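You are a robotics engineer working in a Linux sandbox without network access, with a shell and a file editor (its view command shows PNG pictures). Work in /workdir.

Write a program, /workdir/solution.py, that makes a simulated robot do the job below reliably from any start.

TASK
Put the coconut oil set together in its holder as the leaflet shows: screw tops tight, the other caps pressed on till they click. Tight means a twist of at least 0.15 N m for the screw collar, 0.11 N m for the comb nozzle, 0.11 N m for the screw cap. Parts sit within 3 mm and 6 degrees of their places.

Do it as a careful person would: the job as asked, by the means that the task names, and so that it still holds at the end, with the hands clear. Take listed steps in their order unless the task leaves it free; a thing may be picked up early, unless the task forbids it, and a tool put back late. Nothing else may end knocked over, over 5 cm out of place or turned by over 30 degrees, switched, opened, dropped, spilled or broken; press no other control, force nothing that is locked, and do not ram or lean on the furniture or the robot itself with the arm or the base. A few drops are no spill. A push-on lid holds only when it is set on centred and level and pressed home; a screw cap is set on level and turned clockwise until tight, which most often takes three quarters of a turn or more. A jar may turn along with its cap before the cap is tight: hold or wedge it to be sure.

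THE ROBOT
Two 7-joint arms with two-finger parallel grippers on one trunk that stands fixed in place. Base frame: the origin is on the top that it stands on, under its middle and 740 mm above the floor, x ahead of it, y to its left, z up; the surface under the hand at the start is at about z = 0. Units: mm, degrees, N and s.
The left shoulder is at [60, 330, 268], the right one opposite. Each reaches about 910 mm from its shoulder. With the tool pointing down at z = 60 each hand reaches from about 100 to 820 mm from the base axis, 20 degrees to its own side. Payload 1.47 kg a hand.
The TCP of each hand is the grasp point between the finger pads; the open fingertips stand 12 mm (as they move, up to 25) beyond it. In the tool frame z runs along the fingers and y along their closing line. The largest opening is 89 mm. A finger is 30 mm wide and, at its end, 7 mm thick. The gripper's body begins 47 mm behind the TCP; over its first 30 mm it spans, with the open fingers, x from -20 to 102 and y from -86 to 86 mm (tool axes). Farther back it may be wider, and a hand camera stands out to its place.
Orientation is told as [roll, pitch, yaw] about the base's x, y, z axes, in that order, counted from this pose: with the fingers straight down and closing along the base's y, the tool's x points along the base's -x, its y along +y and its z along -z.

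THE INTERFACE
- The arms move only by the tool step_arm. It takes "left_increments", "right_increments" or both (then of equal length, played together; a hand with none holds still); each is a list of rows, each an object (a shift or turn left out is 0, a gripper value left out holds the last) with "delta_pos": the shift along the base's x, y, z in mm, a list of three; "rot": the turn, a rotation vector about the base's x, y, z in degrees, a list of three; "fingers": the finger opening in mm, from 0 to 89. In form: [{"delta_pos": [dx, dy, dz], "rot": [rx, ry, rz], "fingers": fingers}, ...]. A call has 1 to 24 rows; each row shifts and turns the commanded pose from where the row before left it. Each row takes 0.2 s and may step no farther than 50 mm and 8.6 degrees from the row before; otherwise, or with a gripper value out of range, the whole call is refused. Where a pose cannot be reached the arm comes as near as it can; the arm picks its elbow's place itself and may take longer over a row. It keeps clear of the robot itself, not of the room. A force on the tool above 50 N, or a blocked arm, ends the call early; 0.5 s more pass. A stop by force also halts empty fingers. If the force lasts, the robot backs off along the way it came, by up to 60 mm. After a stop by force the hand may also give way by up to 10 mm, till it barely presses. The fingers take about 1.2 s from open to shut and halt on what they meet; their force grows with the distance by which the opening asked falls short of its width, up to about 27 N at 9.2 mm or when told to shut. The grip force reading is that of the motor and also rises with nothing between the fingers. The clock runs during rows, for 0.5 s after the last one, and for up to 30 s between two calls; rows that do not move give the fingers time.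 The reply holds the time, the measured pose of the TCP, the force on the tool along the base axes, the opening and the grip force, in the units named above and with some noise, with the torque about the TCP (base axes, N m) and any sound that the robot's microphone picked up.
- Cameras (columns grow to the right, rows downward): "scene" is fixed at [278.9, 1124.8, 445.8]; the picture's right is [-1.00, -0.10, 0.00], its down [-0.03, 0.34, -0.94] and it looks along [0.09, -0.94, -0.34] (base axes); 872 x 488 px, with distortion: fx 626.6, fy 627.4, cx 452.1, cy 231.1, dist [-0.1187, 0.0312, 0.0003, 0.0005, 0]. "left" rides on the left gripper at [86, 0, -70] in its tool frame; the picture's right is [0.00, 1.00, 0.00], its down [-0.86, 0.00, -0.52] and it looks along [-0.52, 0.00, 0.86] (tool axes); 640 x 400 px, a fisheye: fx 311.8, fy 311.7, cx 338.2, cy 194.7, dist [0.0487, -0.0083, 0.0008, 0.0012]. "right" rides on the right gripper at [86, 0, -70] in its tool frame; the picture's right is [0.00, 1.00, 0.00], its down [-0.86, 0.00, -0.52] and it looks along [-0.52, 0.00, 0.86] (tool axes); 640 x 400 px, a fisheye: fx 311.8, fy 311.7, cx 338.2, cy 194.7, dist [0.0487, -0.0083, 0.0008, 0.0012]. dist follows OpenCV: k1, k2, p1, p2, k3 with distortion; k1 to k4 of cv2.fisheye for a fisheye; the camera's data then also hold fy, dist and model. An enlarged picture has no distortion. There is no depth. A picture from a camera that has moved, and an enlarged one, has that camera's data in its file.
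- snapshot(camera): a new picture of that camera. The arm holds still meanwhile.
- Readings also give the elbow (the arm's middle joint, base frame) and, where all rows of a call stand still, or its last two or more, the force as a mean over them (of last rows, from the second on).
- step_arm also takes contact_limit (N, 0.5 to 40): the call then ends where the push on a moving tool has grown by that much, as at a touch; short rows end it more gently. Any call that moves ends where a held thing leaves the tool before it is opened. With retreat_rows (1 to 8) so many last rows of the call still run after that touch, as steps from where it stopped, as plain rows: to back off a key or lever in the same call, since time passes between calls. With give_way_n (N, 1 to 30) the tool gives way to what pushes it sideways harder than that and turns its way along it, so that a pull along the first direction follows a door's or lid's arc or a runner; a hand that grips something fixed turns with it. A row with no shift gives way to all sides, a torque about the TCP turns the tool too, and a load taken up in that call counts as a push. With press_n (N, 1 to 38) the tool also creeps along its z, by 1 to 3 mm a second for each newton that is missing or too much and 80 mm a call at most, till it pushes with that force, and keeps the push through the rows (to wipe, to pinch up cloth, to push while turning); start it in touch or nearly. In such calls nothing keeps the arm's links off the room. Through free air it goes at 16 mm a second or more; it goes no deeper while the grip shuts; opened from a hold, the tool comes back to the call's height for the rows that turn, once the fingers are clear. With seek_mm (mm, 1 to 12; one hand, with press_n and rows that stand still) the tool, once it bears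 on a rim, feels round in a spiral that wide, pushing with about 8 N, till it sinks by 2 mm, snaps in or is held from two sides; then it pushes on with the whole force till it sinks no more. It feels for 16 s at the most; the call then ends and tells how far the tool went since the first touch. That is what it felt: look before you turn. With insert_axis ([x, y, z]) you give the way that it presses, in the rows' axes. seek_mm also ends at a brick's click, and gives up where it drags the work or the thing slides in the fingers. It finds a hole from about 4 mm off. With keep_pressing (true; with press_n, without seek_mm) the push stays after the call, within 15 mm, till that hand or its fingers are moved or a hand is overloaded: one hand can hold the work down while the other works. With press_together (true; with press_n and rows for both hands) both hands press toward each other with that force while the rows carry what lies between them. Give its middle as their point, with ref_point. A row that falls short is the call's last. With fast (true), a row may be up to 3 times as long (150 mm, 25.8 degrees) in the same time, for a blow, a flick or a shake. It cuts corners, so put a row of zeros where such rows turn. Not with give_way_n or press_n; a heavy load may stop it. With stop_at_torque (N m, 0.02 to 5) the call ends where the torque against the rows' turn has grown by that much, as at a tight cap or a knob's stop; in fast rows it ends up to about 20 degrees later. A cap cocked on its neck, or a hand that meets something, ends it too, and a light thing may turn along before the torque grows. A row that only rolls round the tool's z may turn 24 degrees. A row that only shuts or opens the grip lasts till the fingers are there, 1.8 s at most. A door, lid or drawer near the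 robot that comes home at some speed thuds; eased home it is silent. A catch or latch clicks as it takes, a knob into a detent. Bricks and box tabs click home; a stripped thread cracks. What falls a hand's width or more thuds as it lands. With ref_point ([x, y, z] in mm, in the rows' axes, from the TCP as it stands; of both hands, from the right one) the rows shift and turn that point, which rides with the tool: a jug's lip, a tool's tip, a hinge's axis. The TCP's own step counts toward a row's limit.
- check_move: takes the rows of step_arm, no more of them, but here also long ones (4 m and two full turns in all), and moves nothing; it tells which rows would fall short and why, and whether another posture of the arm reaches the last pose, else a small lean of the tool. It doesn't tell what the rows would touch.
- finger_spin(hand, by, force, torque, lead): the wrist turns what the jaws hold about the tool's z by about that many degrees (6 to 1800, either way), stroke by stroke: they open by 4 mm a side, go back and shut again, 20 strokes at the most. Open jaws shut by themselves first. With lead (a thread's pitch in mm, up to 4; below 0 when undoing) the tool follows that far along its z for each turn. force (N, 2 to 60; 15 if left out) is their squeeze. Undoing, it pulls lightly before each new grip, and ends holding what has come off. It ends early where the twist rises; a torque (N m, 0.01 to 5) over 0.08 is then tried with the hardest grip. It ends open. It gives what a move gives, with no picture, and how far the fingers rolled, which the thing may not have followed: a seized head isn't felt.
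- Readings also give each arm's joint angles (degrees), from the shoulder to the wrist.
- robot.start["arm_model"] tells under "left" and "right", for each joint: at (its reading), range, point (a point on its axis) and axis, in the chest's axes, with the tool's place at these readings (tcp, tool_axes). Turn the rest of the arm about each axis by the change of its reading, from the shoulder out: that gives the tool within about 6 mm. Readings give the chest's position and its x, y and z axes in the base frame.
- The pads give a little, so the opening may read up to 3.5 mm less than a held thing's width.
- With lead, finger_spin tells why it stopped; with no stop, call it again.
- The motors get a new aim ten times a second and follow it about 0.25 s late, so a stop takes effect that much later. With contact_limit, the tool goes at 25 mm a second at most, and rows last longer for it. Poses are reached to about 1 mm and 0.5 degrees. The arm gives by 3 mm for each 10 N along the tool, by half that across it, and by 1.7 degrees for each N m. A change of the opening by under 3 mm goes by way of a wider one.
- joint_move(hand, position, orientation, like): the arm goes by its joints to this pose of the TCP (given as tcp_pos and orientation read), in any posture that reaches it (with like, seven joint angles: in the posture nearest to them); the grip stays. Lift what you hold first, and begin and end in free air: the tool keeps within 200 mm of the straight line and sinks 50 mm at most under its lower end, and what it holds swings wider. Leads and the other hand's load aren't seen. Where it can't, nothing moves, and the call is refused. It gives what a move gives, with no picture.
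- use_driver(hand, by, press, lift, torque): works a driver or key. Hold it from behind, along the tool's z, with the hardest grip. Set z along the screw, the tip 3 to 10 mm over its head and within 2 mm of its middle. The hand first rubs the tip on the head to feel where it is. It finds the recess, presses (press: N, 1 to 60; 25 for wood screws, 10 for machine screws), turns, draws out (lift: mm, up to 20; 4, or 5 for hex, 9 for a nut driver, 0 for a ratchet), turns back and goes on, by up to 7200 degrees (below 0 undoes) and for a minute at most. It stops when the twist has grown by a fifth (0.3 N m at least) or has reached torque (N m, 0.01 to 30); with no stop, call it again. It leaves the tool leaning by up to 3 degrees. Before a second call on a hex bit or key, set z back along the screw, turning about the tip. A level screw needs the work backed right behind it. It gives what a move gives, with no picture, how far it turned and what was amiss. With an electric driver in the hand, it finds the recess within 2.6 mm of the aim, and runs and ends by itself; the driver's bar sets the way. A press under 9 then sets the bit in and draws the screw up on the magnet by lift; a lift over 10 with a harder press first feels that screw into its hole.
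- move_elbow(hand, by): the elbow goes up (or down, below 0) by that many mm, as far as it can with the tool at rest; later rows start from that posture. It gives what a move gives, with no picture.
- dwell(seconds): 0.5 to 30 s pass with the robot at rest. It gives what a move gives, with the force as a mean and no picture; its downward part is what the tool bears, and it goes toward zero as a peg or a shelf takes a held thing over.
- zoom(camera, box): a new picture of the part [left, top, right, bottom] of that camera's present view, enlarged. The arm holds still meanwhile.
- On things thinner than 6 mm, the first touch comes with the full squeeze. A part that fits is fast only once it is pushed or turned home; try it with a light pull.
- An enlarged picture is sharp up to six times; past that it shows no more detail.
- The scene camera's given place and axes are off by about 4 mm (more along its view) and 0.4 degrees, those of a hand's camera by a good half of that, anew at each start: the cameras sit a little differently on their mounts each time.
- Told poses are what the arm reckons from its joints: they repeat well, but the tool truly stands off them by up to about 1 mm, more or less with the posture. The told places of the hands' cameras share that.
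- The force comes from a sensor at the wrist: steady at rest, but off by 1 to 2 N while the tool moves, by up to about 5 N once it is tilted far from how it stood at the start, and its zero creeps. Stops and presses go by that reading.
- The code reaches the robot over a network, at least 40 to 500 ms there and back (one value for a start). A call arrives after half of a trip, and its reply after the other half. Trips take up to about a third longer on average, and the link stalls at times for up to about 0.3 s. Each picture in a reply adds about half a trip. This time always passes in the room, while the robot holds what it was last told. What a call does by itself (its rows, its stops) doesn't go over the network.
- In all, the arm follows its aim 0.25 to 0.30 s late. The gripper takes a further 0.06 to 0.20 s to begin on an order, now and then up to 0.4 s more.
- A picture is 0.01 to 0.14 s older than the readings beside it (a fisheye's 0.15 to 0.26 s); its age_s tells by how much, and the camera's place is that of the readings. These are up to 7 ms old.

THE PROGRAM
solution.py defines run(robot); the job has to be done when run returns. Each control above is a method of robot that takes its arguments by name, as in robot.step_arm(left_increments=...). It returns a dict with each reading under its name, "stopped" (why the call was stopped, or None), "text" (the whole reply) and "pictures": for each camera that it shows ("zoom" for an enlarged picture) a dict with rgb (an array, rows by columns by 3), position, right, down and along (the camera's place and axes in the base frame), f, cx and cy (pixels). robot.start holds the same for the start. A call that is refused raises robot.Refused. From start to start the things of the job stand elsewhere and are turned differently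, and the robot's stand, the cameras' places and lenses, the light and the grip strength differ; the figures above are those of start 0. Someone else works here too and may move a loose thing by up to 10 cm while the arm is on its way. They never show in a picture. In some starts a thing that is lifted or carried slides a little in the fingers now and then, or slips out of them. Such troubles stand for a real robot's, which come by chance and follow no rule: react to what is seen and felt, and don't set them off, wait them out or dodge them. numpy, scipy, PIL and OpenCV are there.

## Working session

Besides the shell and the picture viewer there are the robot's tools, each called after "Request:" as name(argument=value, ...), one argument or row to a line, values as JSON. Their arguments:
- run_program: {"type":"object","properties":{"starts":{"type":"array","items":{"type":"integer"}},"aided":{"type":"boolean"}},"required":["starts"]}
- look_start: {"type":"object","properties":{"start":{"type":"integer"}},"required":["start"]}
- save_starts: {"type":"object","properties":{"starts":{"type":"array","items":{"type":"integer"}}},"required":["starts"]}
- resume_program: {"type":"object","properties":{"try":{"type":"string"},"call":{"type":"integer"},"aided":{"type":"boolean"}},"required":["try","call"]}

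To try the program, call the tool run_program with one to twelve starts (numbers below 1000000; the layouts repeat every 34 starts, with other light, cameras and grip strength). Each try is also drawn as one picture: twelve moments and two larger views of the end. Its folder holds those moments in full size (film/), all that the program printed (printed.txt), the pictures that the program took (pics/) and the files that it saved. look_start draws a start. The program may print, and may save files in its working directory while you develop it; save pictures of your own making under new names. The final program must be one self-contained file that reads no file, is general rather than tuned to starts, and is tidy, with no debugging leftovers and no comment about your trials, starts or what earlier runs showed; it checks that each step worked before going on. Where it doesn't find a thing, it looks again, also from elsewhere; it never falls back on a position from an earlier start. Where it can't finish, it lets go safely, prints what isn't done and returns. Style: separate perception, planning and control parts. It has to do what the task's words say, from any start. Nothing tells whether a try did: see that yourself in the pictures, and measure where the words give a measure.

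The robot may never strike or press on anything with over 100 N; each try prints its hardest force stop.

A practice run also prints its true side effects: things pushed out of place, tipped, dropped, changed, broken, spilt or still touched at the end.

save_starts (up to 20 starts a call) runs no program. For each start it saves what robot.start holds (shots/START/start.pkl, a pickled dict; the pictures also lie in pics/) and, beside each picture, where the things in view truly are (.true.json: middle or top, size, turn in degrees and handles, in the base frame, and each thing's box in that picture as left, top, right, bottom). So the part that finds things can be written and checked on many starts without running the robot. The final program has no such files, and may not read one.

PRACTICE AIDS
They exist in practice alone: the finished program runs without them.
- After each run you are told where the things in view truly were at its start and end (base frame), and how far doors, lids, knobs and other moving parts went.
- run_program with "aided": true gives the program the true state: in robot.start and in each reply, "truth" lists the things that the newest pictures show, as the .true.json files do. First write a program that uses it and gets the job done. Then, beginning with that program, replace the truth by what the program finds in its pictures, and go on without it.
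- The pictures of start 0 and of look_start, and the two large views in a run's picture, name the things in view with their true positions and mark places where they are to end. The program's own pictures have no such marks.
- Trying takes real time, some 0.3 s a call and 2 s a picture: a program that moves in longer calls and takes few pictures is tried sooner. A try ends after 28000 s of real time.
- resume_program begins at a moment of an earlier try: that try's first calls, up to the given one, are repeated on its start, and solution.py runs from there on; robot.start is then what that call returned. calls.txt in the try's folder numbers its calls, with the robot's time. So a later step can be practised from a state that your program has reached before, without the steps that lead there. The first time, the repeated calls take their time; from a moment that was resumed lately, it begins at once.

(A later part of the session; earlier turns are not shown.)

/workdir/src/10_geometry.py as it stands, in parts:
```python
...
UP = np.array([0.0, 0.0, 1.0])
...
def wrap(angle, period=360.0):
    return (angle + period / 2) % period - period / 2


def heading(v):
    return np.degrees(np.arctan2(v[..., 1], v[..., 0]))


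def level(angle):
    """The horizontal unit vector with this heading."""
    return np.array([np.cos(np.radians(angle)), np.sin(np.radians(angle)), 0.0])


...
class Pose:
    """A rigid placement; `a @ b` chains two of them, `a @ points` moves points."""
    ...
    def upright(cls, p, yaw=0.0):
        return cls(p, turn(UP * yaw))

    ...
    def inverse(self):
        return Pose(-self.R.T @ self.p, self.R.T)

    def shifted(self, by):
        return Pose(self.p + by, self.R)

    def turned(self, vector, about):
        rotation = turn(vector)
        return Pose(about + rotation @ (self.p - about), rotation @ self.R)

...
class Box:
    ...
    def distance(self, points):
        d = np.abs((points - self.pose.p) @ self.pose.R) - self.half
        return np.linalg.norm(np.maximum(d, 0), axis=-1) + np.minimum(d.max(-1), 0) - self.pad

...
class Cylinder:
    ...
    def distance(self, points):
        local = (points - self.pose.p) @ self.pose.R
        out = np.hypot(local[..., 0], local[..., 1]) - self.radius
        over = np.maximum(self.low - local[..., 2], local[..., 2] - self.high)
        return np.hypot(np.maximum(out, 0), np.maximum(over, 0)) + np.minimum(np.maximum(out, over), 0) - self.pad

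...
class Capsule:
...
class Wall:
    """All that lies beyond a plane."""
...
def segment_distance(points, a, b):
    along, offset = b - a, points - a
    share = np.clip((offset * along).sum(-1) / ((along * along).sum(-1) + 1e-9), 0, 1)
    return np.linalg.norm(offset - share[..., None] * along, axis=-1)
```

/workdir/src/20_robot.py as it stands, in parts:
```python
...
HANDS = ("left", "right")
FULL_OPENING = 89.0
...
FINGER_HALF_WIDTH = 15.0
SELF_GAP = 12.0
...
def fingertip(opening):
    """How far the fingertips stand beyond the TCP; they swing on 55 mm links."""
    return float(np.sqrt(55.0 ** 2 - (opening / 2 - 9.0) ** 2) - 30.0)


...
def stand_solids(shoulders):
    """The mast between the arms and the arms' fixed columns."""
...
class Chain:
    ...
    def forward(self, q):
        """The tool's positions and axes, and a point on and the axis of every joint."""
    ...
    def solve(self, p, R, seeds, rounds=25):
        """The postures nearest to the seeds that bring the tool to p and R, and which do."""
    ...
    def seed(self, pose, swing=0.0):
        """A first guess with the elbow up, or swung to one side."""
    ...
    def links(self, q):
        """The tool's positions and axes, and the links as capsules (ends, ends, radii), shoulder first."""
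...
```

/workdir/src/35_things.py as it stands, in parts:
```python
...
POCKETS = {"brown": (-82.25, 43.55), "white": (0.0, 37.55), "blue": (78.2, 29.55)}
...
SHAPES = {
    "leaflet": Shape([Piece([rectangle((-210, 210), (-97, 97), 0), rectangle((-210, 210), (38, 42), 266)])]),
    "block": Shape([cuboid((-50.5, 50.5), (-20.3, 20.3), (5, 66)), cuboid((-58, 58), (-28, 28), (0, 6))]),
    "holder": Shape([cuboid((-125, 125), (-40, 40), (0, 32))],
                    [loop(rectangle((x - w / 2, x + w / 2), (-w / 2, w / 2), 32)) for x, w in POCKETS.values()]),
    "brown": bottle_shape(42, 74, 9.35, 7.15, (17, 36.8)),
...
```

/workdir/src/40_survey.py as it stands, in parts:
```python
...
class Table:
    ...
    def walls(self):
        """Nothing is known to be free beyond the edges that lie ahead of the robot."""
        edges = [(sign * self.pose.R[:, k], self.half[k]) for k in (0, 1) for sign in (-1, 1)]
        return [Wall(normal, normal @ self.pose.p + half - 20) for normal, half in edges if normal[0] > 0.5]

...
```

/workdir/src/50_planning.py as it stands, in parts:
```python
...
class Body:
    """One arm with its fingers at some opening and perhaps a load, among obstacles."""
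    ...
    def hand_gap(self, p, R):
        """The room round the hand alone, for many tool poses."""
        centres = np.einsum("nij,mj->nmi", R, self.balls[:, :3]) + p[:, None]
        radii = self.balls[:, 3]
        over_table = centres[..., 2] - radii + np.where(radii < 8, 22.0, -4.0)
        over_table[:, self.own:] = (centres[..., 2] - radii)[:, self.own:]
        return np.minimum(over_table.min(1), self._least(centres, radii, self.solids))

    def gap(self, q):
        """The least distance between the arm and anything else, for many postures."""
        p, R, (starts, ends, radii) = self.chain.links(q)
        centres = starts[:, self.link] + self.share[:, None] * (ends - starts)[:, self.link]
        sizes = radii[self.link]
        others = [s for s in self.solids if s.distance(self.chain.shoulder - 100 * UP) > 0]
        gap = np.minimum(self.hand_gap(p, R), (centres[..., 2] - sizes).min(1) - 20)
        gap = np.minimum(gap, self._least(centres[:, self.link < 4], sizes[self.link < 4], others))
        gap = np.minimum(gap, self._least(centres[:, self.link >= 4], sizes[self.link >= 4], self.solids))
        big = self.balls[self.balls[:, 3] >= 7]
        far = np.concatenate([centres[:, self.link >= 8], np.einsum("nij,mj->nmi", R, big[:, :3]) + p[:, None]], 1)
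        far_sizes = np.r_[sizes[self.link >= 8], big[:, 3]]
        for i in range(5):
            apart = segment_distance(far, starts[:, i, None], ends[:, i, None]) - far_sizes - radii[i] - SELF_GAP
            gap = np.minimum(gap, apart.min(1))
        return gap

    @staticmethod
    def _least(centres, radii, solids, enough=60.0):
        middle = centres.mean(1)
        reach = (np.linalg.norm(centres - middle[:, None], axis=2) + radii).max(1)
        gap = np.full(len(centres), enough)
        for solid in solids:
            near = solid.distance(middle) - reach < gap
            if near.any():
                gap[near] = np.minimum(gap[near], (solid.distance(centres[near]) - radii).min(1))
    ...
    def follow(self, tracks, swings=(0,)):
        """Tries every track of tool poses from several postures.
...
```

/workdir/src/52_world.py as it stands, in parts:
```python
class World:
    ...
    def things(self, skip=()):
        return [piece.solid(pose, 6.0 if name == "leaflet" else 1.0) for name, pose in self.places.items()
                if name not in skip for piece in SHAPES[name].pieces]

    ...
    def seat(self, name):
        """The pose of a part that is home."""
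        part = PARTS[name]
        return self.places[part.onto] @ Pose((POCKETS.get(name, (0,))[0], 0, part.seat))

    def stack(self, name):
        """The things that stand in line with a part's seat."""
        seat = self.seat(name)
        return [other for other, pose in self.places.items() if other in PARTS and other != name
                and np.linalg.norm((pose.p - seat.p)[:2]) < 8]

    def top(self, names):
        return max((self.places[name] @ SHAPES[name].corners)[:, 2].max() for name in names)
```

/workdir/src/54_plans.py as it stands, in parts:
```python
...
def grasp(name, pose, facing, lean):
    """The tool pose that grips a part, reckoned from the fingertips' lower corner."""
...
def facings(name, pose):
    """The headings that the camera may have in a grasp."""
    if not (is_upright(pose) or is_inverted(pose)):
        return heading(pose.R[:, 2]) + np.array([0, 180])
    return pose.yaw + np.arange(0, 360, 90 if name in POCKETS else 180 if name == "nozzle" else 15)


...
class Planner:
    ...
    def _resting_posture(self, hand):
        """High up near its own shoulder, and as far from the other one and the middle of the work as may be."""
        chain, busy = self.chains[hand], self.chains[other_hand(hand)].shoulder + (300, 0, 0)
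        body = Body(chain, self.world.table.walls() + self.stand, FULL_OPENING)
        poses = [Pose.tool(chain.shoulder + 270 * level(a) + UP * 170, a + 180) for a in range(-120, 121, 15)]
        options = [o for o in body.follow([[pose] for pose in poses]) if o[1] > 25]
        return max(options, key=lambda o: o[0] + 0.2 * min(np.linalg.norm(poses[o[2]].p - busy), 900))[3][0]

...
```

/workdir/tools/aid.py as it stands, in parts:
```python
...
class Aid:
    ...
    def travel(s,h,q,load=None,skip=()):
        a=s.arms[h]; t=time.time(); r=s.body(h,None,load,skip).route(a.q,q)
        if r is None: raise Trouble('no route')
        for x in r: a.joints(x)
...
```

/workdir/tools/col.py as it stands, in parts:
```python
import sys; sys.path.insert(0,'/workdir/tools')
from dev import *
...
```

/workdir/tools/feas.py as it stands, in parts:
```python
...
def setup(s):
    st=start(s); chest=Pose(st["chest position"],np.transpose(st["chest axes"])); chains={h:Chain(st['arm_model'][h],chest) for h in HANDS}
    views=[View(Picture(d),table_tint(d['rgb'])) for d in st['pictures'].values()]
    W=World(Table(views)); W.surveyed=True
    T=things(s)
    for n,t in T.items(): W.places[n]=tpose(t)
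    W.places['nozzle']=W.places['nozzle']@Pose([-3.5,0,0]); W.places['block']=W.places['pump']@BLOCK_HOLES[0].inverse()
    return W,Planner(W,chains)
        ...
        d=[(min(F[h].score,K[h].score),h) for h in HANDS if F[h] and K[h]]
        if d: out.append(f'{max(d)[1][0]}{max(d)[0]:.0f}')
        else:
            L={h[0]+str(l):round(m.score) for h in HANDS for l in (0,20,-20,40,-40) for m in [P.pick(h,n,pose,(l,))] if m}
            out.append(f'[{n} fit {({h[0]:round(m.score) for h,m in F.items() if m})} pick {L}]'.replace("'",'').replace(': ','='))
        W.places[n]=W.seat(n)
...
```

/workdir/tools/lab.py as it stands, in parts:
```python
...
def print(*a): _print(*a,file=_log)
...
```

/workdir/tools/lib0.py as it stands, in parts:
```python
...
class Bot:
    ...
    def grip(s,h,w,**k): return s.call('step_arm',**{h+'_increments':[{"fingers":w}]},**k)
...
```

```bash
cd /workdir && sed -i 's/UP \* 170, a + 180) for a in range(-120, 121, 15)\]/UP * 170, a) for a in range(-120, 121, 15)]/' src/54_plans.py && (python3 tools/feas.py 0 1 2 3 5 6 7 8 9 10 11 12 13 14 15 16 > /tmp/f1.txt 2>&1 & python3 tools/feas.py 17 18 19 20 21 22 23 24 25 26 27 28 29 30 31 32 33 > /tmp/f2.txt 2>&1; wait); cat /tmp/f1.txt /tmp/f2.txt
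```

```text
0 44 [1063, 498] l25 l24 l11 l4 r22 l24 l25 l11 l25 l25 l25 7s
1 -45 [503, 1063] [brown fit {l=25} pick {l20=18, l-20=25, l40=10, l-40=25, r20=0, r-20=24, r40=24, r-40=24}] l24 r12 l4 r25 l25 l25 l24 r25 l25 [hood fit {l=25} pick {l20=4, l-20=12, l40=7, l-40=16, r0=22, r20=20, r-20=22, r40=21, r-40=23}] 10s
2 -44 [958, 503] r25 r18 l12 r4 r20 r25 l25 l25 l9 l25 r25 7s
3 44 [1068, 488] l25 l24 l12 l4 r23 [cap fit {l=37, r=37} pick {l20=-1, r20=1}] r16 l24 l25 [button fit {l=25, r=25} pick {l20=-4, l-20=5, l40=-6, l-40=4, r20=5, r-20=5, r40=-8, r-40=1}] r25 8s
5 -44 [508, 1057] r25 l25 l12 l4 l14 r19 [collar fit {l=37, r=37} pick {l20=2, l-20=1, l40=-15, l-40=-4, r20=8, r-20=0, r40=-17, r-40=1}] [nozzle fit {l=37, r=37} pick {l20=23, l-20=23, l40=14, l-40=15, r20=14, r-20=2}] l17 r25 [hood fit {l=25, r=24} pick {l40=0, l-40=23, r20=11, r-20=22, r40=24, r-40=22}] 8s
6 -44 [1057, 503] r25 l25 r11 r4 [roller fit {r=25} pick {l20=13, l-20=16, l40=16, l-40=17, r20=-3, r-20=17, r40=-6, r-40=18}] [cap fit {r=37} pick {l0=0, l20=25, l-20=24, l40=25, l-40=18, r20=19, r-20=25, r40=14, r-40=19}] r24 [nozzle fit {l=37, r=37} pick {l-40=11, r-40=15}] r25 r25 r25 9s
7 -44 [526, 1059] l25 l25 [blue fit {} pick {l0=25, l20=24, l-20=25, l40=18, l-40=25}] l4 l18 [cap fit {l=29} pick {l20=17, l-20=25, l40=13, l-40=19, r0=14, r20=25, r-20=24, r40=25, r-40=19}] [collar fit {l=37, r=37} pick {r-20=4, r40=-14, r-40=7}] l20 r25 l25 l25 11s
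8 44 [1060, 502] l25 l25 l12 l4 r10 l25 r25 [nozzle fit {l=37, r=37} pick {l20=11, l-20=25, l-40=15}] l25 [button fit {l=25, r=25} pick {l20=17, l-20=25, l40=14, l-40=14, r20=25, r-20=24, r40=24, r-40=14}] r25 10s
9 -45 [503, 1052] l25 l25 l10 l4 l25 l25 [collar fit {l=37, r=37} pick {l20=6, l-20=4, l40=-9, l-40=0, r20=7, r-20=4, r40=-12, r-40=1}] r1 l25 r25 l18 8s
10 44 [1070, 501] l25 l15 l11 l4 [roller fit {l=25} pick {l20=23, l-20=25, l40=14, l-40=19, r0=25, r20=25, r-20=24, r40=25, r-40=18}] l18 r25 l25 l25 l25 [hood fit {l=25, r=25} pick {l20=1, l-20=24, l40=23, l-40=23, r20=5, r-20=24, r40=24, r-40=23}] 9s
11 -45 [509, 1052] l25 l21 l12 l4 [roller fit {l=25} pick {l20=14, l-20=25, l40=12, l-40=19, r20=24, r-20=25, r40=24, r-40=18}] [cap fit {l=37} pick {l20=-1, l-20=-1, l40=-5, l-40=2, r20=0, r-20=11, r40=-4, r-40=4}] l25 l25 l25 l16 [hood fit {l=25} pick {l20=7, l-20=24, l40=11, l-40=23, r20=24, r-20=24, r40=24, r-40=23}] 8s
12 -44 [1063, 512] r25 [white fit {l=25, r=24} pick {l20=24, l-20=24, l40=24, l-40=25, r20=22, r-20=25, r40=18, r-40=25}] l12 r4 r23 r25 r25 r25 r25 r25 r25 7s
13 44 [961, 506] [brown fit {} pick {l0=25, l20=24, l-20=25, l40=24, l-40=25, r20=25, r-20=9, r40=25, r-40=17}] [white fit {l=23, r=24} pick {l-20=24, l40=18, l-40=24}] l12 l4 r25 cap? [collar fit {} pick {l0=21, l20=25, l-20=24, l40=21, l-40=14, r0=24, r20=24, r-20=25, r40=15, r-40=14}] l24 l23 l18 [hood fit {l=24} pick {l20=16, l-20=24, l40=12, l-40=23, r20=24, r-20=24, r40=22, r-40=11}] 9s
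14 44 [507, 1051] r24 r25 r11 r4 r25 r25 r24 r24 r25 r25 r25 6s
15 -45 [509, 973] [brown fit {r=12} pick {l0=25, l20=25, l-20=25, l40=20, l-40=25, r20=24, r-20=24, r40=24, r-40=24}] [white fit {} pick {l0=25, l20=25, l-20=25, l40=24, l-40=25, r20=25, r-20=8, r40=25, r-40=15}] [blue fit {} pick {l0=25, l20=25, l-20=25, l40=24, l-40=25}] l4 [roller fit {} pick {l0=25, l20=25, l-20=25, l40=21, l-40=18, r0=25, r20=24, r-20=25, r40=18, r-40=19}] [cap fit {} pick {}] l-76 [nozzle fit {} pick {l0=24, l20=24, l-20=24, l40=17, l-40=15, r0=25, r20=25, r-20=9, r40=25, r-40=8}] l24 l24 l24 11s
16 -45 [515, 950] l25 [white fit {l=24, r=25} pick {l20=16, l-20=24, l40=10, l-40=25, r20=0, r-20=8, r40=8, r-40=24}] l11 l4 r25 r25 l4 l7 l25 l10 [hood fit {l=25} pick {l20=23, l-20=25, l40=17, l-40=23, r0=25, r20=25, r-20=25, r40=24, r-40=23}] 10s
17 -45 [509, 961] r5 l25 l12 l4 [roller fit {l=25, r=25} pick {l20=12, l-20=25, l40=12, l-40=19, r20=25, r-20=24, r40=25, r-40=18}] r11 r25 l24 l25 [button fit {l=25, r=25} pick {l20=8, l-20=9, l40=3, l-40=9, r20=2, r-20=9, r40=1, r-40=9}] l6 9s
18 -44 [1062, 503] [brown fit {} pick {l0=24, l20=24, l-20=24, l40=17, l-40=25, r0=24, r20=19, r-20=25, r40=14, r-40=25}] r1 r12 r4 r25 r25 r25 l1 r18 r24 r24 7s
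19 -45 [1063, 520] l25 r8 l12 r4 r25 r25 [collar fit {l=37, r=37} pick {l20=17, l-20=15, l40=25, l-40=5, r20=18, r-20=25, r40=15, r-40=14}] [nozzle fit {l=37, r=37} pick {}] l25 l23 r25 8s
20 44 [514, 1060] r15 r25 l12 r4 r15 r25 l25 r24 [tip fit {l=25, r=25} pick {l20=-1, l-20=4, l40=-2, l-40=5, r20=3, r-20=4, r40=-2, r-40=5}] r25 r23 7s
21 -45 [956, 509] r25 l25 r6 r4 l12 r25 l25 l25 r25 r25 r24 7s
22 -44 [504, 1054] [brown fit {} pick {l0=25, l20=25, l-20=25, l40=24, l-40=24}] [white fit {r=9} pick {l0=24, l20=24, l-20=25, l40=21, l-40=25, r20=25, r-20=8, r40=25}] l11 [pump fit {} pick {l0=4, l20=4, l-20=4, l40=4, l-40=5, r0=4, r20=4, r-20=4, r40=5, r-40=5}] l25 [cap fit {l=37} pick {l20=22, l-20=25, l40=8, l-40=19, r0=25, r20=25, r-20=25, r40=20, r-40=19}] [collar fit {} pick {l20=5, l-20=2, r20=7, r-20=2}] l25 l25 [button fit {} pick {l0=25, l20=23, l-20=25, l40=14, l-40=14, r0=25, r20=25, r-20=25, r40=25, r-40=14}] [hood fit {} pick {l0=25, l20=25, l-20=25, l40=24, l-40=23, r0=2, r20=23, r-20=25, r40=16, r-40=23}] 14s
23 -45 [509, 1058] l23 r15 [blue fit {r=12} pick {l0=25, l20=24, l-20=25, l40=22, l-40=25}] l4 l13 l25 l25 l24 l25 l20 l25 8s
24 -45 [1069, 503] r24 r25 [blue fit {l=11, r=12} pick {l-20=7, l-40=24, r40=-1, r-40=25}] r4 r25 r25 r24 l25 r6 r25 r25 7s
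25 0 [660] [brown fit {l=24, r=24} pick {l20=0, l-20=24, l40=12, l-40=25, r20=14, r-20=21, r40=24, r-40=24}] l25 [blue fit {} pick {l0=25, l20=24, l-20=25, l40=20, l-40=25, r0=25, r20=25, r-20=24, r40=24, r-40=24}] r4 [roller fit {} pick {l0=25, l20=25, l-20=25, l40=24, l-40=18, r0=25, r20=24, r-20=25, r40=13, r-40=19}] [cap fit {} pick {}] r25 r17 r25 l21 l16 10s
26 -45 [1063, 503] [brown fit {r=25} pick {l20=24, l-20=24, l40=24, l-40=25, r20=14, r-20=25, r40=16, r-40=25}] l25 l12 r4 r25 r25 r25 r25 [tip fit {l=25, r=25} pick {l20=25, l-20=24, l40=25, l-40=13, r20=15, r-20=25, r40=12, r-40=14}] r18 r25 8s
27 -44 [517, 1061] [brown fit {l=25} pick {l20=21, l-20=25, l40=12, l-40=25, r40=18, r-40=7}] [white fit {l=24, r=25} pick {}] r12 l4 r11 l24 l25 [nozzle fit {l=37, r=37} pick {l20=-14, l-20=0, r20=6, r-20=7}] [tip fit {l=25, r=25} pick {l20=12, l-20=25, l40=12, l-40=14, r20=24, r-20=18, r40=25, r-40=10}] [button fit {l=25} pick {l40=-8, r20=-2, r-20=15, r40=2, r-40=5}] [hood fit {l=25} pick {l20=17, l-20=25, l40=15, l-40=22, r0=11, r20=25, r-20=24, r40=24, r-40=21}] 12s
28 -45 [1058, 503] l25 r25 l12 r4 r25 r25 r21 l25 [tip fit {l=25, r=25} pick {l20=-17, l-20=1, r20=-7, r-20=-7, r40=-16, r-40=-2}] r25 r25 7s
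29 44 [1060, 498] l18 l24 l12 l4 r25 r1 l14 l21 l25 [button fit {l=25} pick {l20=8, l-20=9, l40=1, l-40=9, r20=1, r-20=14, r40=1, r-40=14}] l24 8s
30 44 [1060, 490] [brown fit {l=25} pick {l20=20, l-20=25, l40=11, l-40=25, r20=10, r-20=24, r40=24, r-40=24}] r25 [blue fit {l=11, r=12} pick {l20=24, l-20=25, l40=18, l-40=25, r40=24, r-40=21}] l4 l-4 l17 l25 l25 l20 l25 [hood fit {l=25} pick {l20=11, l-20=21, l40=13, l-40=22, r20=22, r-20=18, r40=19, r-40=19}] 10s
31 -44 [1056, 504] l25 l17 r12 r4 r25 r25 r25 r12 r11 r21 [hood fit {l=25, r=25} pick {l20=24, l-20=24, l40=25, l-40=18, r20=15, r-20=25, r40=13, r-40=23}] 9s
32 44 [518, 1061] r25 l15 r11 r4 r14 r25 r25 l23 r25 l19 r25 7s
33 -44 [1055, 503] r25 r13 [blue fit {} pick {l0=25, l20=23, l-20=24, l40=20, l-40=25, r20=7, r-20=8, r40=20, r-40=25}] r4 [roller fit {} pick {l40=15, l-40=13, r0=20, r20=18, r-20=19, r40=9, r-40=18}] [cap fit {} pick {l40=1, l-40=-11, r0=25, r20=25, r-20=20, r40=20, r-40=16}] r24 l25 r25 r25 r25 10s
```

```bash
cd /workdir && cat > /tmp/d.py <<'E'
import sys; sys.path.insert(0,'/workdir/tools')
from feas import *
for s,n in((8,'button'),(12,'white'),(1,'brown'),(19,'nozzle'),(27,'white'),(26,'tip'),(31,'hood')):
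    W,P=setup(s)
    for m in PARTS:
        if m==n: break
        W.places[m]=W.seat(m)
    pose=W.places[n]; print(s,n,pose.p,[round(np.linalg.norm((pose.p-c.shoulder)[:2])) for c in P.chains.values()],'wall',[round(w.distance(pose.p)) for w in W.table.walls()],'leaf',round(W.things()[list(W.places).index('leaflet')].distance(pose.p)) if 0 else '',{m:round(np.linalg.norm((v.p-pose.p)[:2])) for m,v in W.places.items() if m!=n and np.linalg.norm((v.p-pose.p)[:2])<200})
    for h in HANDS:
        body=P.body(h,PARTS[n].width+14,[n])
        G=[grasp(n,pose,f,0) for f in facings(n,pose)]
        print(h,body.hand_gap(np.array([g.p for g in G]),np.array([g.R for g in G])).round())
        q,ok=body.chain.solve(np.array([g.p for g in G]),np.array([g.R for g in G]),[body.chain.seed(g) for g in G]); print(ok.astype(int),body.gap(q).round())
E
python3 /tmp/d.py
```

```text
8 button [108. 156.   0.] [180, 488] wall [874, 539] leaf  {'block': 170}
left [25. 25. 25. 25. 16.  3. -4.  9. 25. 25. 25. 25. 25. 25. 25. 25. 25. 25. 25. 13.  7. 14. 25. 25.]
[0 0 0 0 0 0 0 0 0 0 0 0 0 0 0 0 0 0 0 0 0 0 0 0] [22. 27. 32. 37. 33. 28. 23. 20. 20. 21. 20. 20. 22. 27. 32. 37. 33. 28. 23. 20. 31. 21. 20. 20.]
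right [13. 13. 13. 13. 13.  3. -4.  9. 13. 13. 13. 13. 13. 13. 13. 13. 13. 13. 13. 13.  7. 13. 13. 13.]
[1 1 1 1 1 1 0 0 1 1 1 1 1 1 1 1 1 1 1 1 1 1 1 1] [13. 13. 13. 13. 13.  3. -4.  9. 13. 13. 13. 13. 13. 13. 13. 13. 13. 13. 13. 13.  7. 13. 13. 13.]
12 white [ 132. -152.    0.] [487, 192] wall [862, 528] leaf  {'nozzle': 147}
left [3. 3. 3. 3.]
[1 1 1 1] [3. 3. 3. 3.]
right [58. 58. 58. 25.]
[0 0 0 0] [37. 37. 37. 37.]
1 brown [239. 327.   0.] [179, 681] wall [565, 663] leaf  {'holder': 112, 'roller': 159}
left [40. 57. 40. 43.]
[0 0 0 0] [37. 37. 37. 37.]
right [-5. -5. -5. -5.]
[1 1 1 1] [-31. -31. -31. -31.]
19 nozzle [117.48  -7.83   0.  ] [343, 327] wall [975, 443] leaf  {'tip': 82}
left [-28. -28.]
[1 1] [-28. -28.]
right [-28. -28.]
[1 1] [-28. -28.]
27 white [703. 301.   0.] [644, 901] wall [221, 356] leaf  {}
left [-18. -22.  -9. -22.]
[1 1 1 1] [-18. -22.  -9. -22.]
right [-18. -22.  -9. -22.]
[0 0 0 0] [-80. -70. -80. -70.]
26 tip [ 218. -278.    0.] [628, 166] wall [713, 546] leaf  {'holder': 160, 'white': 160, 'blue': 152, 'nozzle': 160, 'roller': 152, 'cap': 152}
left [ 2.  2.  2.  2.  2.  2.  2. -4. -6.  2.  2.  2.  2.  2.  2.  2.  2.  2.  2.  2.  2.  2.  2.  2.]
[1 0 1 1 1 1 1 1 1 1 1 1 1 1 1 1 1 1 1 1 1 1 1 1] [ 2.  2.  2.  2.  2.  2.  2. -4. -6.  2.  2.  2.  2.  2.  2.  2.  2.  2.  2.  2.  2.  2.  2.  2.]
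right [25. 25. 25. 25. 25. 25. 10. -4. -6.  6. 25. 25. 25. 25. 25. 25. 25. 25. 25. 25. 25. 25. 25. 25.]
[0 0 0 0 0 0 0 0 0 0 0 0 0 0 0 0 0 0 0 0 0 0 0 0] [37. 37. 37. 37. 37. 37. 37. 37. 35. 37. 37. 37. 37. 37. 37. 37. 37. 37. 37. 37. 37. 37. 37. 37.]
31 hood [ 217. -300.    0.] [649, 160] wall [691, 565] leaf  {'holder': 169, 'brown': 178, 'white': 169, 'blue': 196, 'pump': 178, 'collar': 178, 'button': 178, 'nozzle': 169, 'tip': 169, 'roller': 196, 'cap': 196}
left [ -3.  -3.  -3.  -3.  -3.  -3.  -3.  -3.  -3.  -3.  -3.  -3.  -3. -12. -11.  -3.  -3.  -3.  -3.  -3.  -3.  -3.  -3.  -3.]
[1 1 1 1 1 1 1 1 0 1 1 1 1 1 1 1 1 1 1 1 1 1 1 1] [-26. -26. -26. -26. -26. -26. -26. -26. -21. -26. -26. -26. -26. -26. -26. -26. -26. -26. -26. -26. -26. -26. -26. -26.]
right [ 35.  35.  35.  35.  35.  35.  34.  27.  28.  35.  35.  22.   1. -12. -11.   3.  24.  35.  34.  27.  28.  35.  35.  35.]
[0 0 0 0 0 0 0 0 0 0 0 0 0 0 0 0 0 0 0 0 0 0 0 0] [ 27.  26.  26.  28.  32.  37.  36.  35.  35.  36.  16.  -0. -12. -15. -17.  -8.  10.  33.  35.  34.  34.  35.  37.  31.]
```

```bash
cd /workdir && cat > src/54_plans.py <<'E'


SWINGS = (0, -30, 30, -60, 60)
SPARE_OPENING = 14.0
ROLL_LIMIT = 152.0
TRAVEL_HEIGHT = 122.0
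HOVER = {"roller": 22.0, "nozzle": 20.0}
GOOD_SCORE = 3.0


class Move(NamedTuple):
    """A way straight down to a tool pose, from a height at which the arm may travel."""

    hand: str
    high: Pose
    goal: Pose
    postures: np.ndarray
    score: float


def other_hand(hand):
    return HANDS[1 - HANDS.index(hand)]


def regrip_opening(name):
    return 50.0 if name == "nozzle" else PARTS[name].width + 10


def is_upright(pose):
    return pose.tilt < 20


def is_inverted(pose):
    return pose.tilt > 160


def grasp(name, pose, facing, lean):
    """The tool pose that grips a part, reckoned from the fingertips' lower corner."""
    part = PARTS[name]
    tool = Pose.tool((0, 0, 0), facing, lean)
    side = -np.sign(lean) or 1.0
    if is_upright(pose) or is_inverted(pose):
        foot = pose @ (0, 0, part.reach if is_upright(pose) else SHAPES[name].height - 3)
        corner = foot + side * level(facing) * FINGER_HALF_WIDTH * max(0.0, 1 - abs(lean) / 45)
    else:
        corner = pose @ (0, 0, part.waist)
        corner[2] = max(1.0, corner[2] - 14)
    return tool.shifted(corner - tool @ (side * FINGER_HALF_WIDTH, 0, fingertip(part.width)))


def facings(name, pose):
    """The headings that the camera may have in a grasp."""
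    if not (is_upright(pose) or is_inverted(pose)):
        return heading(pose.R[:, 2]) + np.array([0, 180])
    if name == "nozzle":
        return pose.yaw + np.add.outer([0, 180], [0, -13, 13, -26, 26]).ravel()
    return pose.yaw + np.arange(0, 360, 90 if name in POCKETS else 15)


def load_balls(name, grip):
    """Balls (x, y, z, radius) that fill a held part, in the tool frame."""
    corners = SHAPES[name].corners
    radius = np.hypot(corners[:, 0], corners[:, 1]).max()
    heights = np.linspace(radius / 2, SHAPES[name].height - radius / 2, 5)
    return np.c_[grip @ np.outer(heights, UP), np.full(5, radius)]


def lowest_finger_point(tool, opening):
    return (tool @ [(x, 0, fingertip(opening)) for x in (-FINGER_HALF_WIDTH, FINGER_HALF_WIDTH)])[:, 2].min()


def best_of(moves):
    return max(filter(None, moves), key=lambda move: move.score, default=None)


class Planner:
    """Chooses hands, grasps and postures. The hand that is not at work waits in one of its resting postures."""

    def __init__(self, world, chains):
        self.world, self.chains = world, chains
        self.stand = stand_solids([chain.shoulder for chain in chains.values()])
        self.rests = {hand: self._rests(hand) for hand in HANDS}

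    def body(self, hand, opening, skip=(), load=None, others=()):
        """The arm among its obstacles; of the other arm, only the shoulder counts unless `others` are given."""
        shoulder = self.chains[other_hand(hand)].shoulder
        solids = self.world.solids(skip) + self.stand + (list(others) or [Capsule(shoulder, shoulder + 60 * UP, 52, SELF_GAP)])
        return Body(self.chains[hand], solids, opening, load)

    def _rests(self, hand):
        """Postures with the hand high up round its own shoulder, each with the arm's solids."""
        chain = self.chains[hand]
        body = Body(chain, self.world.table.walls() + self.stand + [Wall(-UP, -290.0)], FULL_OPENING)
        poses = [Pose.tool(chain.shoulder + reach * level(a) + UP * rise, a)
                 for reach, rise in ((260, 150), (410, 110)) for a in range(-160, 161, 20)]
        return [(q[0], chain.solids(q[0], FULL_OPENING)) for _, gap, _, q in body.follow([[pose] for pose in poses]) if gap > 25]

    def room(self, hand, postures, solids):
        """How far these postures of an arm stay from the solids."""
        return Body(self.chains[hand], solids, FULL_OPENING).gap_to(np.atleast_2d(postures), solids).min()

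    def rests_for(self, move, now):
        """The other arm's resting postures that leave room for a move, the handiest first."""
        rated = [(self.room(move.hand, move.postures, solids), q) for q, solids in self.rests[other_hand(move.hand)]]
        rated.sort(key=lambda entry: 0.1 * np.abs(entry[1] - now)[:4].sum() - min(entry[0], 60))
        return [q for room, q in rated if room > 0]

    def _best(self, hand, body, goals, rises, bonus=None):
        """The best of the ways straight down to these goals, or None."""
        tracks = [[goal.shifted(UP * rise * share) for share in (1, 0.6, 0.3, 0)] for goal, rise in zip(goals, rises)]
        options = body.follow(tracks, SWINGS) if tracks else []
        moves = [Move(hand, tracks[i][0], goals[i], q, score + (bonus[i] if bonus else 0)) for score, _, i, q in options]
        for move in sorted(moves, key=lambda move: -move.score)[:8]:
            if any(self.room(hand, move.postures, solids) > 0 for _, solids in self.rests[other_hand(hand)]):
                return move
        return None

    def pick(self, hand, name, pose, lean=0.0):
        """The best way to take hold of a part, or None."""
        goals = [grasp(name, pose, facing, lean) for facing in facings(name, pose)]
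        rise = max(TRAVEL_HEIGHT - (pose @ SHAPES[name].corners)[:, 2].min(), 60)
        skip = [name] + self.world.in_line_with(pose.p)
        bonus = [-0.1 * abs(wrap(goal.yaw - pose.yaw, 180)) for goal in goals] if name == "nozzle" else None
        return self._best(hand, self.body(hand, PARTS[name].width + SPARE_OPENING, skip), goals, [rise] * len(goals), bonus)

    def put(self, hand, name, grip, foot, yaws, skip=()):
        """The best way to bring a held part down upright with its foot at this point, or None."""
        goals = [Pose.upright(foot, yaw) @ grip.inverse() for yaw in yaws]
        clear = self.world.top(skip) + HOVER.get(name, 14.0) if skip else 0
        body = self.body(hand, PARTS[name].width + SPARE_OPENING, [name, *skip])
        return self._best(hand, body, goals, [max(clear, TRAVEL_HEIGHT) - foot[2]] * len(goals))

    def fit(self, hand, name, grip):
        """The best way to bring a held part down to its seat, or None."""
        seat = self.world.seat(name)
        stack = [other for other in self.world.in_line_with(seat.p) if other != name]
        yaws = seat.yaw + np.arange(0, 360, 90 if name in POCKETS else 15)
        if PARTS[name].how != "screw":
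            return self.put(hand, name, grip, seat.p, yaws, stack)
        moves = [self.put(hand, name, grip, seat.p, yaws[k:k + 6], stack) for k in range(0, len(yaws), 6)]
        return best_of(self._wound_back(move, name) for move in moves if move)

    def roll_range(self, hand, name, q, others=()):
        """How far the wrist can turn clockwise, and how far back, with the fingers open for a new grip."""
        chain = self.chains[hand]
        body = self.body(hand, regrip_opening(name), self.world.in_line_with(chain.pose(q).p) + [name], others=others)
        sign = -np.sign(chain.forward(q)[3][0, 6, 2])
        ranges = []
        for direction in (sign, -sign):
            rolls = np.arange(0, ROLL_LIMIT - direction * q[6], 6.0)
            free = body.gap(q + np.outer(direction * rolls, np.eye(7)[6])) > 4 if len(rolls) else []
            ranges.append(6.0 * max(np.cumprod(free).sum() - 1, 0))
        return ranges

    def _wound_back(self, move, name):
        """The same move with the wrist turned back as far as it can, to leave room for screwing."""
        ahead, back = np.min([self.roll_range(move.hand, name, q) for q in move.postures[[0, -1]]], 0)
        spare = max(back - 12, 0)
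        high, goal = (pose.turned(UP * spare, pose.p) for pose in (move.high, move.goal))
        roll = np.eye(7)[6] * np.sign(self.chains[move.hand].forward(move.postures[0])[3][0, 6, 2])
        postures = np.vstack([move.postures + spare * roll, move.postures[-1] - np.outer(np.linspace(-back, ahead, 7), roll)])
        return Move(move.hand, high, goal, postures, move.score + 0.1 * min(ahead + back - 200, 40))
E
python3 - <<'E'
import re
p='/workdir/src/50_planning.py'; s=open(p).read()
old=s[s.index('    def gap(self, q):'):s.index('    @staticmethod')]
new='''    def _spheres(self, q):
        """The tool's positions and axes, the links as capsules, and spheres (centres, radii) that fill the links."""
        p, R, (starts, ends, radii) = self.chain.links(q)
        centres = starts[:, self.link] + self.share[:, None] * (ends - starts)[:, self.link]
        return p, R, (starts, ends, radii), (centres, radii[self.link])

    def gap_to(self, q, solids):
        """The least distance between the arm and these solids, for many postures."""
        p, R, _, (centres, sizes) = self._spheres(q)
        hand = np.einsum("nij,mj->nmi", R, self.balls[:, :3]) + p[:, None]
        return self._least(np.concatenate([centres, hand], 1), np.r_[sizes, self.balls[:, 3]], solids)

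    def gap(self, q):
        """The least distance between the arm and anything else, for many postures."""
        p, R, (starts, ends, radii), (centres, sizes) = self._spheres(q)
        others = [s for s in self.solids if s.distance(self.chain.shoulder - 100 * UP) > 0]
        gap = np.minimum(self.hand_gap(p, R), (centres[..., 2] - sizes).min(1) - 20)
        gap = np.minimum(gap, self._least(centres[:, self.link < 4], sizes[self.link < 4], others))
        gap = np.minimum(gap, self._least(centres[:, self.link >= 4], sizes[self.link >= 4], self.solids))
        big = self.balls[self.balls[:, 3] >= 7]
        far = np.concatenate([centres[:, self.link >= 8], np.einsum("nij,mj->nmi", R, big[:, :3]) + p[:, None]], 1)
        far_sizes = np.r_[sizes[self.link >= 8], big[:, 3]]
        for i in range(5):
            apart = segment_distance(far, starts[:, i, None], ends[:, i, None]) - far_sizes - radii[i] - SELF_GAP
            gap = np.minimum(gap, apart.min(1))
        return gap

'''
open(p,'w').write(s.replace(old,new))
p='/workdir/src/52_world.py'; s=open(p).read()
old=s[s.index('    def stack(self, name):'):s.index('    def top(')]
new='''    def in_line_with(self, point):
        """The parts whose feet lie straight above or below a point."""
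        return [name for name, pose in self.places.items() if name in PARTS and np.linalg.norm((pose.p - point)[:2]) < 8]

'''
open(p,'w').write(s.replace(old,new))
p='/workdir/tools/feas.py'; s=open(p).read()
s=s.replace("P.pick(h,n,pose,(l,))","P.pick(h,n,pose,l)").replace("if d: out.append(f'{max(d)[1][0]}{max(d)[0]:.0f}')","if d and max(d)[0]>2: out.append(f'{max(d)[1][0]}{max(d)[0]:.0f}')")
s=s.replace("out.append(f'[{n} fit {({h[0]:round(m.score) for h,m in F.items() if m})} pick {L}]'.replace(\"'\",'').replace(': ','='))",
"f={h[0]:round(m.score) for h,m in F.items() if m}; out.append(f'<{n}>' if max(f.values(),default=-9)>2 and max(L.values(),default=-9)>2 else f'[{n} fit {f} pick {L if max(L.values(),default=-9)<=2 else 1}]'.replace(\"'\",'').replace(': ','='))")
open(p,'w').write(s)
E
cat > tools/both.sh <<'E'
#!/bin/bash
# runs a tool on all layouts in two processes
export OMP_NUM_THREADS=1 OPENBLAS_NUM_THREADS=1
cd /workdir
python3 "$@" 0 1 2 3 5 6 7 8 9 10 11 12 13 14 15 16 > /tmp/f1.txt 2>&1 &
python3 "$@" 17 18 19 20 21 22 23 24 25 26 27 28 29 30 31 32 33 > /tmp/f2.txt 2>&1
wait; cat /tmp/f1.txt /tmp/f2.txt
E
chmod +x tools/both.sh; tools/both.sh tools/feas.py
```

```text
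0 44 [1063, 498] l25 l24 l11 l4 r22 l24 l25 l19 l25 l25 l25 8s
1 -45 [503, 1063] <brown> l24 r12 l4 r25 l25 l25 l24 r25 l25 <hood> 12s
2 -44 [958, 503] r25 r18 l12 r4 r20 r25 l25 l25 l25 l25 r25 8s
3 44 [1068, 488] l25 <white> l12 l4 r23 [cap fit {l=29, r=29} pick {l20=-4, r20=-2}] r16 l24 l25 [button fit {l=25, r=25} pick {}] r25 9s
5 -44 [508, 1057] l25 l25 l12 l4 l14 r19 <collar> <nozzle> l17 r25 <hood> 11s
6 -44 [1057, 503] r25 r24 r11 r4 <roller> <cap> r24 <nozzle> r25 r25 r25 12s
7 -44 [526, 1059] l25 l25 [blue fit {} pick 1] l4 l20 r22 <collar> l22 r25 l25 l25 11s
8 44 [1060, 502] l25 l25 l12 l4 r10 l25 r25 <nozzle> l25 r25 r25 11s
9 -45 [503, 1052] l25 l25 l10 l4 l25 l25 <collar> r6 l25 r25 l18 10s
10 44 [1070, 501] l25 l14 l11 l4 <roller> l18 r25 l25 l25 l25 <hood> 12s
11 -45 [509, 1052] l25 l21 l12 l4 <roller> <cap> l25 l25 l25 l16 <hood> 12s
12 -44 [1063, 512] r25 l24 l12 r4 r23 r24 r25 r25 r25 r25 r25 8s
13 44 [961, 506] <brown> <white> l12 l4 r25 cap? r24 l24 l23 l24 r24 9s
14 44 [507, 1051] r24 r25 r11 r4 r25 r25 r24 r24 r25 r25 r25 7s
15 -45 [509, 973] <brown> <white> [blue fit {r=0} pick 1] l4 r23 [cap fit {r=17} pick {}] <collar> r23 r25 r25 r25 13s
16 -45 [515, 950] l25 r22 l11 l4 r25 r25 l4 r14 l25 l25 <hood> 12s
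17 -45 [509, 961] r25 l25 l12 l4 r25 r25 r25 l24 l25 [button fit {l=25, r=25} pick {l20=2, l-20=2, l40=-5, l-40=2, r20=-6, r-20=2, r40=-7, r-40=2}] l6 9s
18 -44 [1062, 503] [brown fit {} pick 1] r24 r12 r4 r25 r25 r21 l24 r18 r24 r24 8s
19 -45 [1063, 520] l25 r24 r12 r4 r25 r25 <collar> [nozzle fit {l=29, r=29} pick {}] l25 l23 r25 10s
20 44 [514, 1060] r15 r25 l12 r4 r15 r25 l25 r24 [tip fit {l=25, r=25} pick {}] r25 r23 8s
21 -45 [956, 509] r25 l25 r6 r4 l13 r25 l25 l25 r25 r25 r24 8s
22 -44 [504, 1054] <brown> <white> l11 r4 l25 <cap> [collar fit {r=25} pick {l20=0, r20=2}] l24 l25 r25 <hood> 15s
23 -45 [509, 1058] r24 r25 <blue> l4 l13 r25 l25 l24 r25 l20 r25 9s
24 -45 [1069, 503] r24 r25 <blue> r4 r25 r25 r24 l25 r6 r25 r25 8s
25 0 [660] r19 l25 l3 r4 l25 [cap fit {l=20} pick {}] r25 r17 r25 l21 l24 9s
26 -45 [1063, 503] <brown> l25 l12 r4 r25 r25 r25 r25 l25 r18 r25 9s
27 -44 [517, 1061] <brown> [white fit {l=24, r=25} pick {}] r12 l4 r21 l24 l25 r12 r25 <button> <hood> 13s
28 -45 [1058, 503] l25 r25 l10 r4 r25 r25 r21 l25 [tip fit {l=25, r=25} pick {}] r25 r25 9s
29 44 [1060, 498] l18 l24 l12 l4 r25 r25 l14 <nozzle> l25 <button> l24 10s
30 44 [1060, 490] <brown> r25 l11 l4 <roller> l17 l25 l25 l20 l25 <hood> 13s
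31 -44 [1056, 504] l25 l25 r11 r4 r25 r25 r25 r21 r11 r21 l25 9s
32 44 [518, 1061] r25 l22 r11 r4 r14 r25 r25 l24 r25 l19 r25 8s
33 -44 [1055, 503] r25 r25 l11 r4 <roller> <cap> r24 l25 r25 r25 r25 12s
```

```bash
cd /workdir && cat > /tmp/d.py <<'E'
import sys; sys.path.insert(0,'/workdir/tools')
from feas import *
def who(body,g,W,P):
    names=[n for n in W.places for _ in SHAPES[n].pieces]
    c=g@body.balls[:,:3]; r=body.balls[:,3]
    d=[( (s.distance(c)-r).min(),type(s).__name__+str(np.round(getattr(getattr(s,'pose',None),'p',[0,0,0])).astype(int)).replace(' ',',') if hasattr(s,'pose') else type(s).__name__) for s in body.solids]
    return min(d)
for s,n,kind in((3,'cap','p'),(3,'button','p'),(7,'blue','f'),(15,'blue','f'),(15,'cap','p'),(17,'button','p'),(18,'brown','f'),(19,'nozzle','p'),(20,'tip','p'),(22,'collar','p'),(25,'cap','p'),(27,'white','p'),(28,'tip','p')):
    W,P=setup(s)
    for m in PARTS:
        if m==n: break
        W.places[m]=W.seat(m)
    pose=W.places[n] if kind=='p' else W.seat(n); L=W.places['leaflet'].inverse()@pose.p
    print(s,n,kind,pose.p.round(),round(pose.yaw),[round(np.linalg.norm((pose.p-c.shoulder)[:2])) for c in P.chains.values()],'wall',[round(w.distance(pose.p)) for w in W.table.walls()],'leaf',L[:2].round(),{m:round(np.linalg.norm((v.p-pose.p)[:2])) for m,v in W.places.items() if m!=n and np.linalg.norm((v.p-pose.p)[:2])<120})
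    for h in HANDS:
        body=P.body(h,PARTS[n].width+14,[n]); out=[]
        for lean in (0,20,-20,40,-40,60,-60):
            G=[grasp(n,pose,f,lean) for f in facings(n,pose)]
            hg=body.hand_gap(np.array([g.p for g in G]),np.array([g.R for g in G]))
            best=[]
            for sw in SWINGS:
                q,ok=body.chain.solve(np.array([g.p for g in G]),np.array([g.R for g in G]),[body.chain.seed(g,sw) for g in G]); best.append(np.where(ok,body.gap(q),-999).max())
            out.append(f'{lean}:{hg.max():.0f}/{max(best):.0f}')
        print('   ',h,*out)
E
python3 /tmp/d.py
```

```text
3 cap p [109.  24.   0.] 73 [310, 357] wall [973, 430] leaf [ 305. -328.] {'collar': 71, 'button': 60, 'block': 104}
    left 0:-7/-7 20:15/15 -20:7/7 40:1/-1 -40:1/-1 60:13/-3 -60:-28/-28
    right 0:-7/-7 20:15/15 -20:7/7 40:1/1 -40:1/1 60:13/13 -60:-28/-28
3 button p [ 92. -34.   0.] -6 [365, 298] wall [1026, 400] leaf [ 357. -297.] {}
    left 0:-14/-14 20:7/7 -20:7/7 40:10/10 -40:10/10 60:15/15 -60:-33/-33
    right 0:-14/-14 20:7/7 -20:7/7 40:10/10 -40:10/10 60:15/-2 -60:-33/-33
7 blue f [261. 351.   8.] 133 [202, 710] wall [579, 625] leaf [  79. -443.] {'holder': 78, 'white': 78}
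    left 0:12/-999 20:13/13 -20:13/13 40:13/8 -40:13/8 60:12/12 -60:8/8
    right 0:12/12 20:13/13 -20:13/13 40:13/8 -40:13/8 60:12/-17 -60:8/-21
15 blue f [122. 209.   8.] -142 [136, 542] wall [570, 739] leaf [ -19. -453.] {'holder': 78, 'white': 78, 'button': 104}
    left 0:4/-999 20:13/2 -20:13/8 40:13/13 -40:13/13 60:12/12 -60:7/7
    right 0:4/5 20:13/13 -20:13/13 40:13/13 -40:13/13 60:12/12 -60:7/7
15 cap p [-91.  24.   0.] 54 [341, 385] wall [590, 1020] leaf [ 259. -503.] {}
    left 0:-41/-41 20:-32/-32 -20:-32/-32 40:-12/-12 -40:-12/-12 60:5/5 -60:-28/-28
    right 0:-41/-41 20:-32/-33 -20:-32/-33 40:-12/-12 -40:-12/-12 60:5/5 -60:-28/-28
17 button p [100.  53.   0.] -90 [280, 385] wall [476, 853] leaf [ 201. -358.] {'block': 111}
    left 0:-10/-10 20:10/10 -20:10/10 40:20/20 -40:14/14 60:17/17 -60:-33/-33
    right 0:-10/-10 20:10/10 -20:10/10 40:20/20 -40:14/14 60:17/17 -60:-33/-33
18 brown f [ 239. -399.    8.] 52 [750, 192] wall [612, 620] leaf [  82. -503.] {'holder': 82, 'cap': 110}
    left 0:25/-999 20:26/26 -20:26/26 40:26/26 -40:26/26 60:25/25 -60:20/-9
    right 0:25/-999 20:26/26 -20:26/26 40:26/26 -40:26/26 60:25/25 -60:20/20
19 nozzle p [117.  -8.   0.] -115 [343, 327] wall [975, 443] leaf [-368. -264.] {'tip': 82}
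    left 0:-21/-21 20:-2/-2 -20:-2/-2 40:14/14 -40:14/14 60:18/18 -60:-32/-32
    right 0:-21/-21 20:-2/-2 -20:-2/-2 40:14/14 -40:14/14 60:18/18 -60:-32/-32
20 tip p [100. -28.   0.] 77 [360, 305] wall [462, 970] leaf [-258. -369.] {}
    left 0:-11/-11 20:10/10 -20:10/10 40:22/22 -40:14/14 60:17/17 -60:-33/-33
    right 0:-11/-11 20:10/10 -20:10/10 40:22/22 -40:14/14 60:17/17 -60:-33/-33
22 collar p [114.  18.   0.] -62 [316, 352] wall [436, 961] leaf [ 354. -288.] {'block': 99}
    left 0:-8/-8 20:10/10 -20:2/2 40:-2/-2 -40:-2/-2 60:1/-6 -60:-33/-33
    right 0:-8/-8 20:10/10 -20:2/2 40:-2/-2 -40:-2/-2 60:1/1 -60:-33/-33
25 cap p [  46. -408.    0.] 114 [738, 79] wall [614] leaf [ 349. -429.] {}
    left 0:-28/-999 20:-15/-53 -20:-6/-53 40:-10/-42 -40:-2/-42 60:1/-33 -60:-28/-32
    right 0:-28/-999 20:-15/-999 -20:-6/-999 40:-10/-10 -40:-2/-2 60:1/1 -60:-28/-28
27 white p [703. 301.   0.] 34 [644, 901] wall [221, 356] leaf [-259.  -12.] {}
    left 0:-9/-9 20:-2/-2 -20:19/19 40:13/-8 -40:18/-8 60:25/-2 -60:19/-2
    right 0:-9/-999 20:-2/-999 -20:19/-999 40:13/-999 -40:18/-999 60:25/-999 -60:19/-999
28 tip p [ 78. -40.   0.] 154 [371, 290] wall [974, 476] leaf [-311. -387.] {}
    left 0:-18/-18 20:2/2 -20:2/2 40:8/8 -40:8/8 60:14/14 -60:-33/-33
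    right 0:-18/-18 20:2/2 -20:2/2 40:8/8 -40:8/8 60:14/14 -60:-33/-33
```

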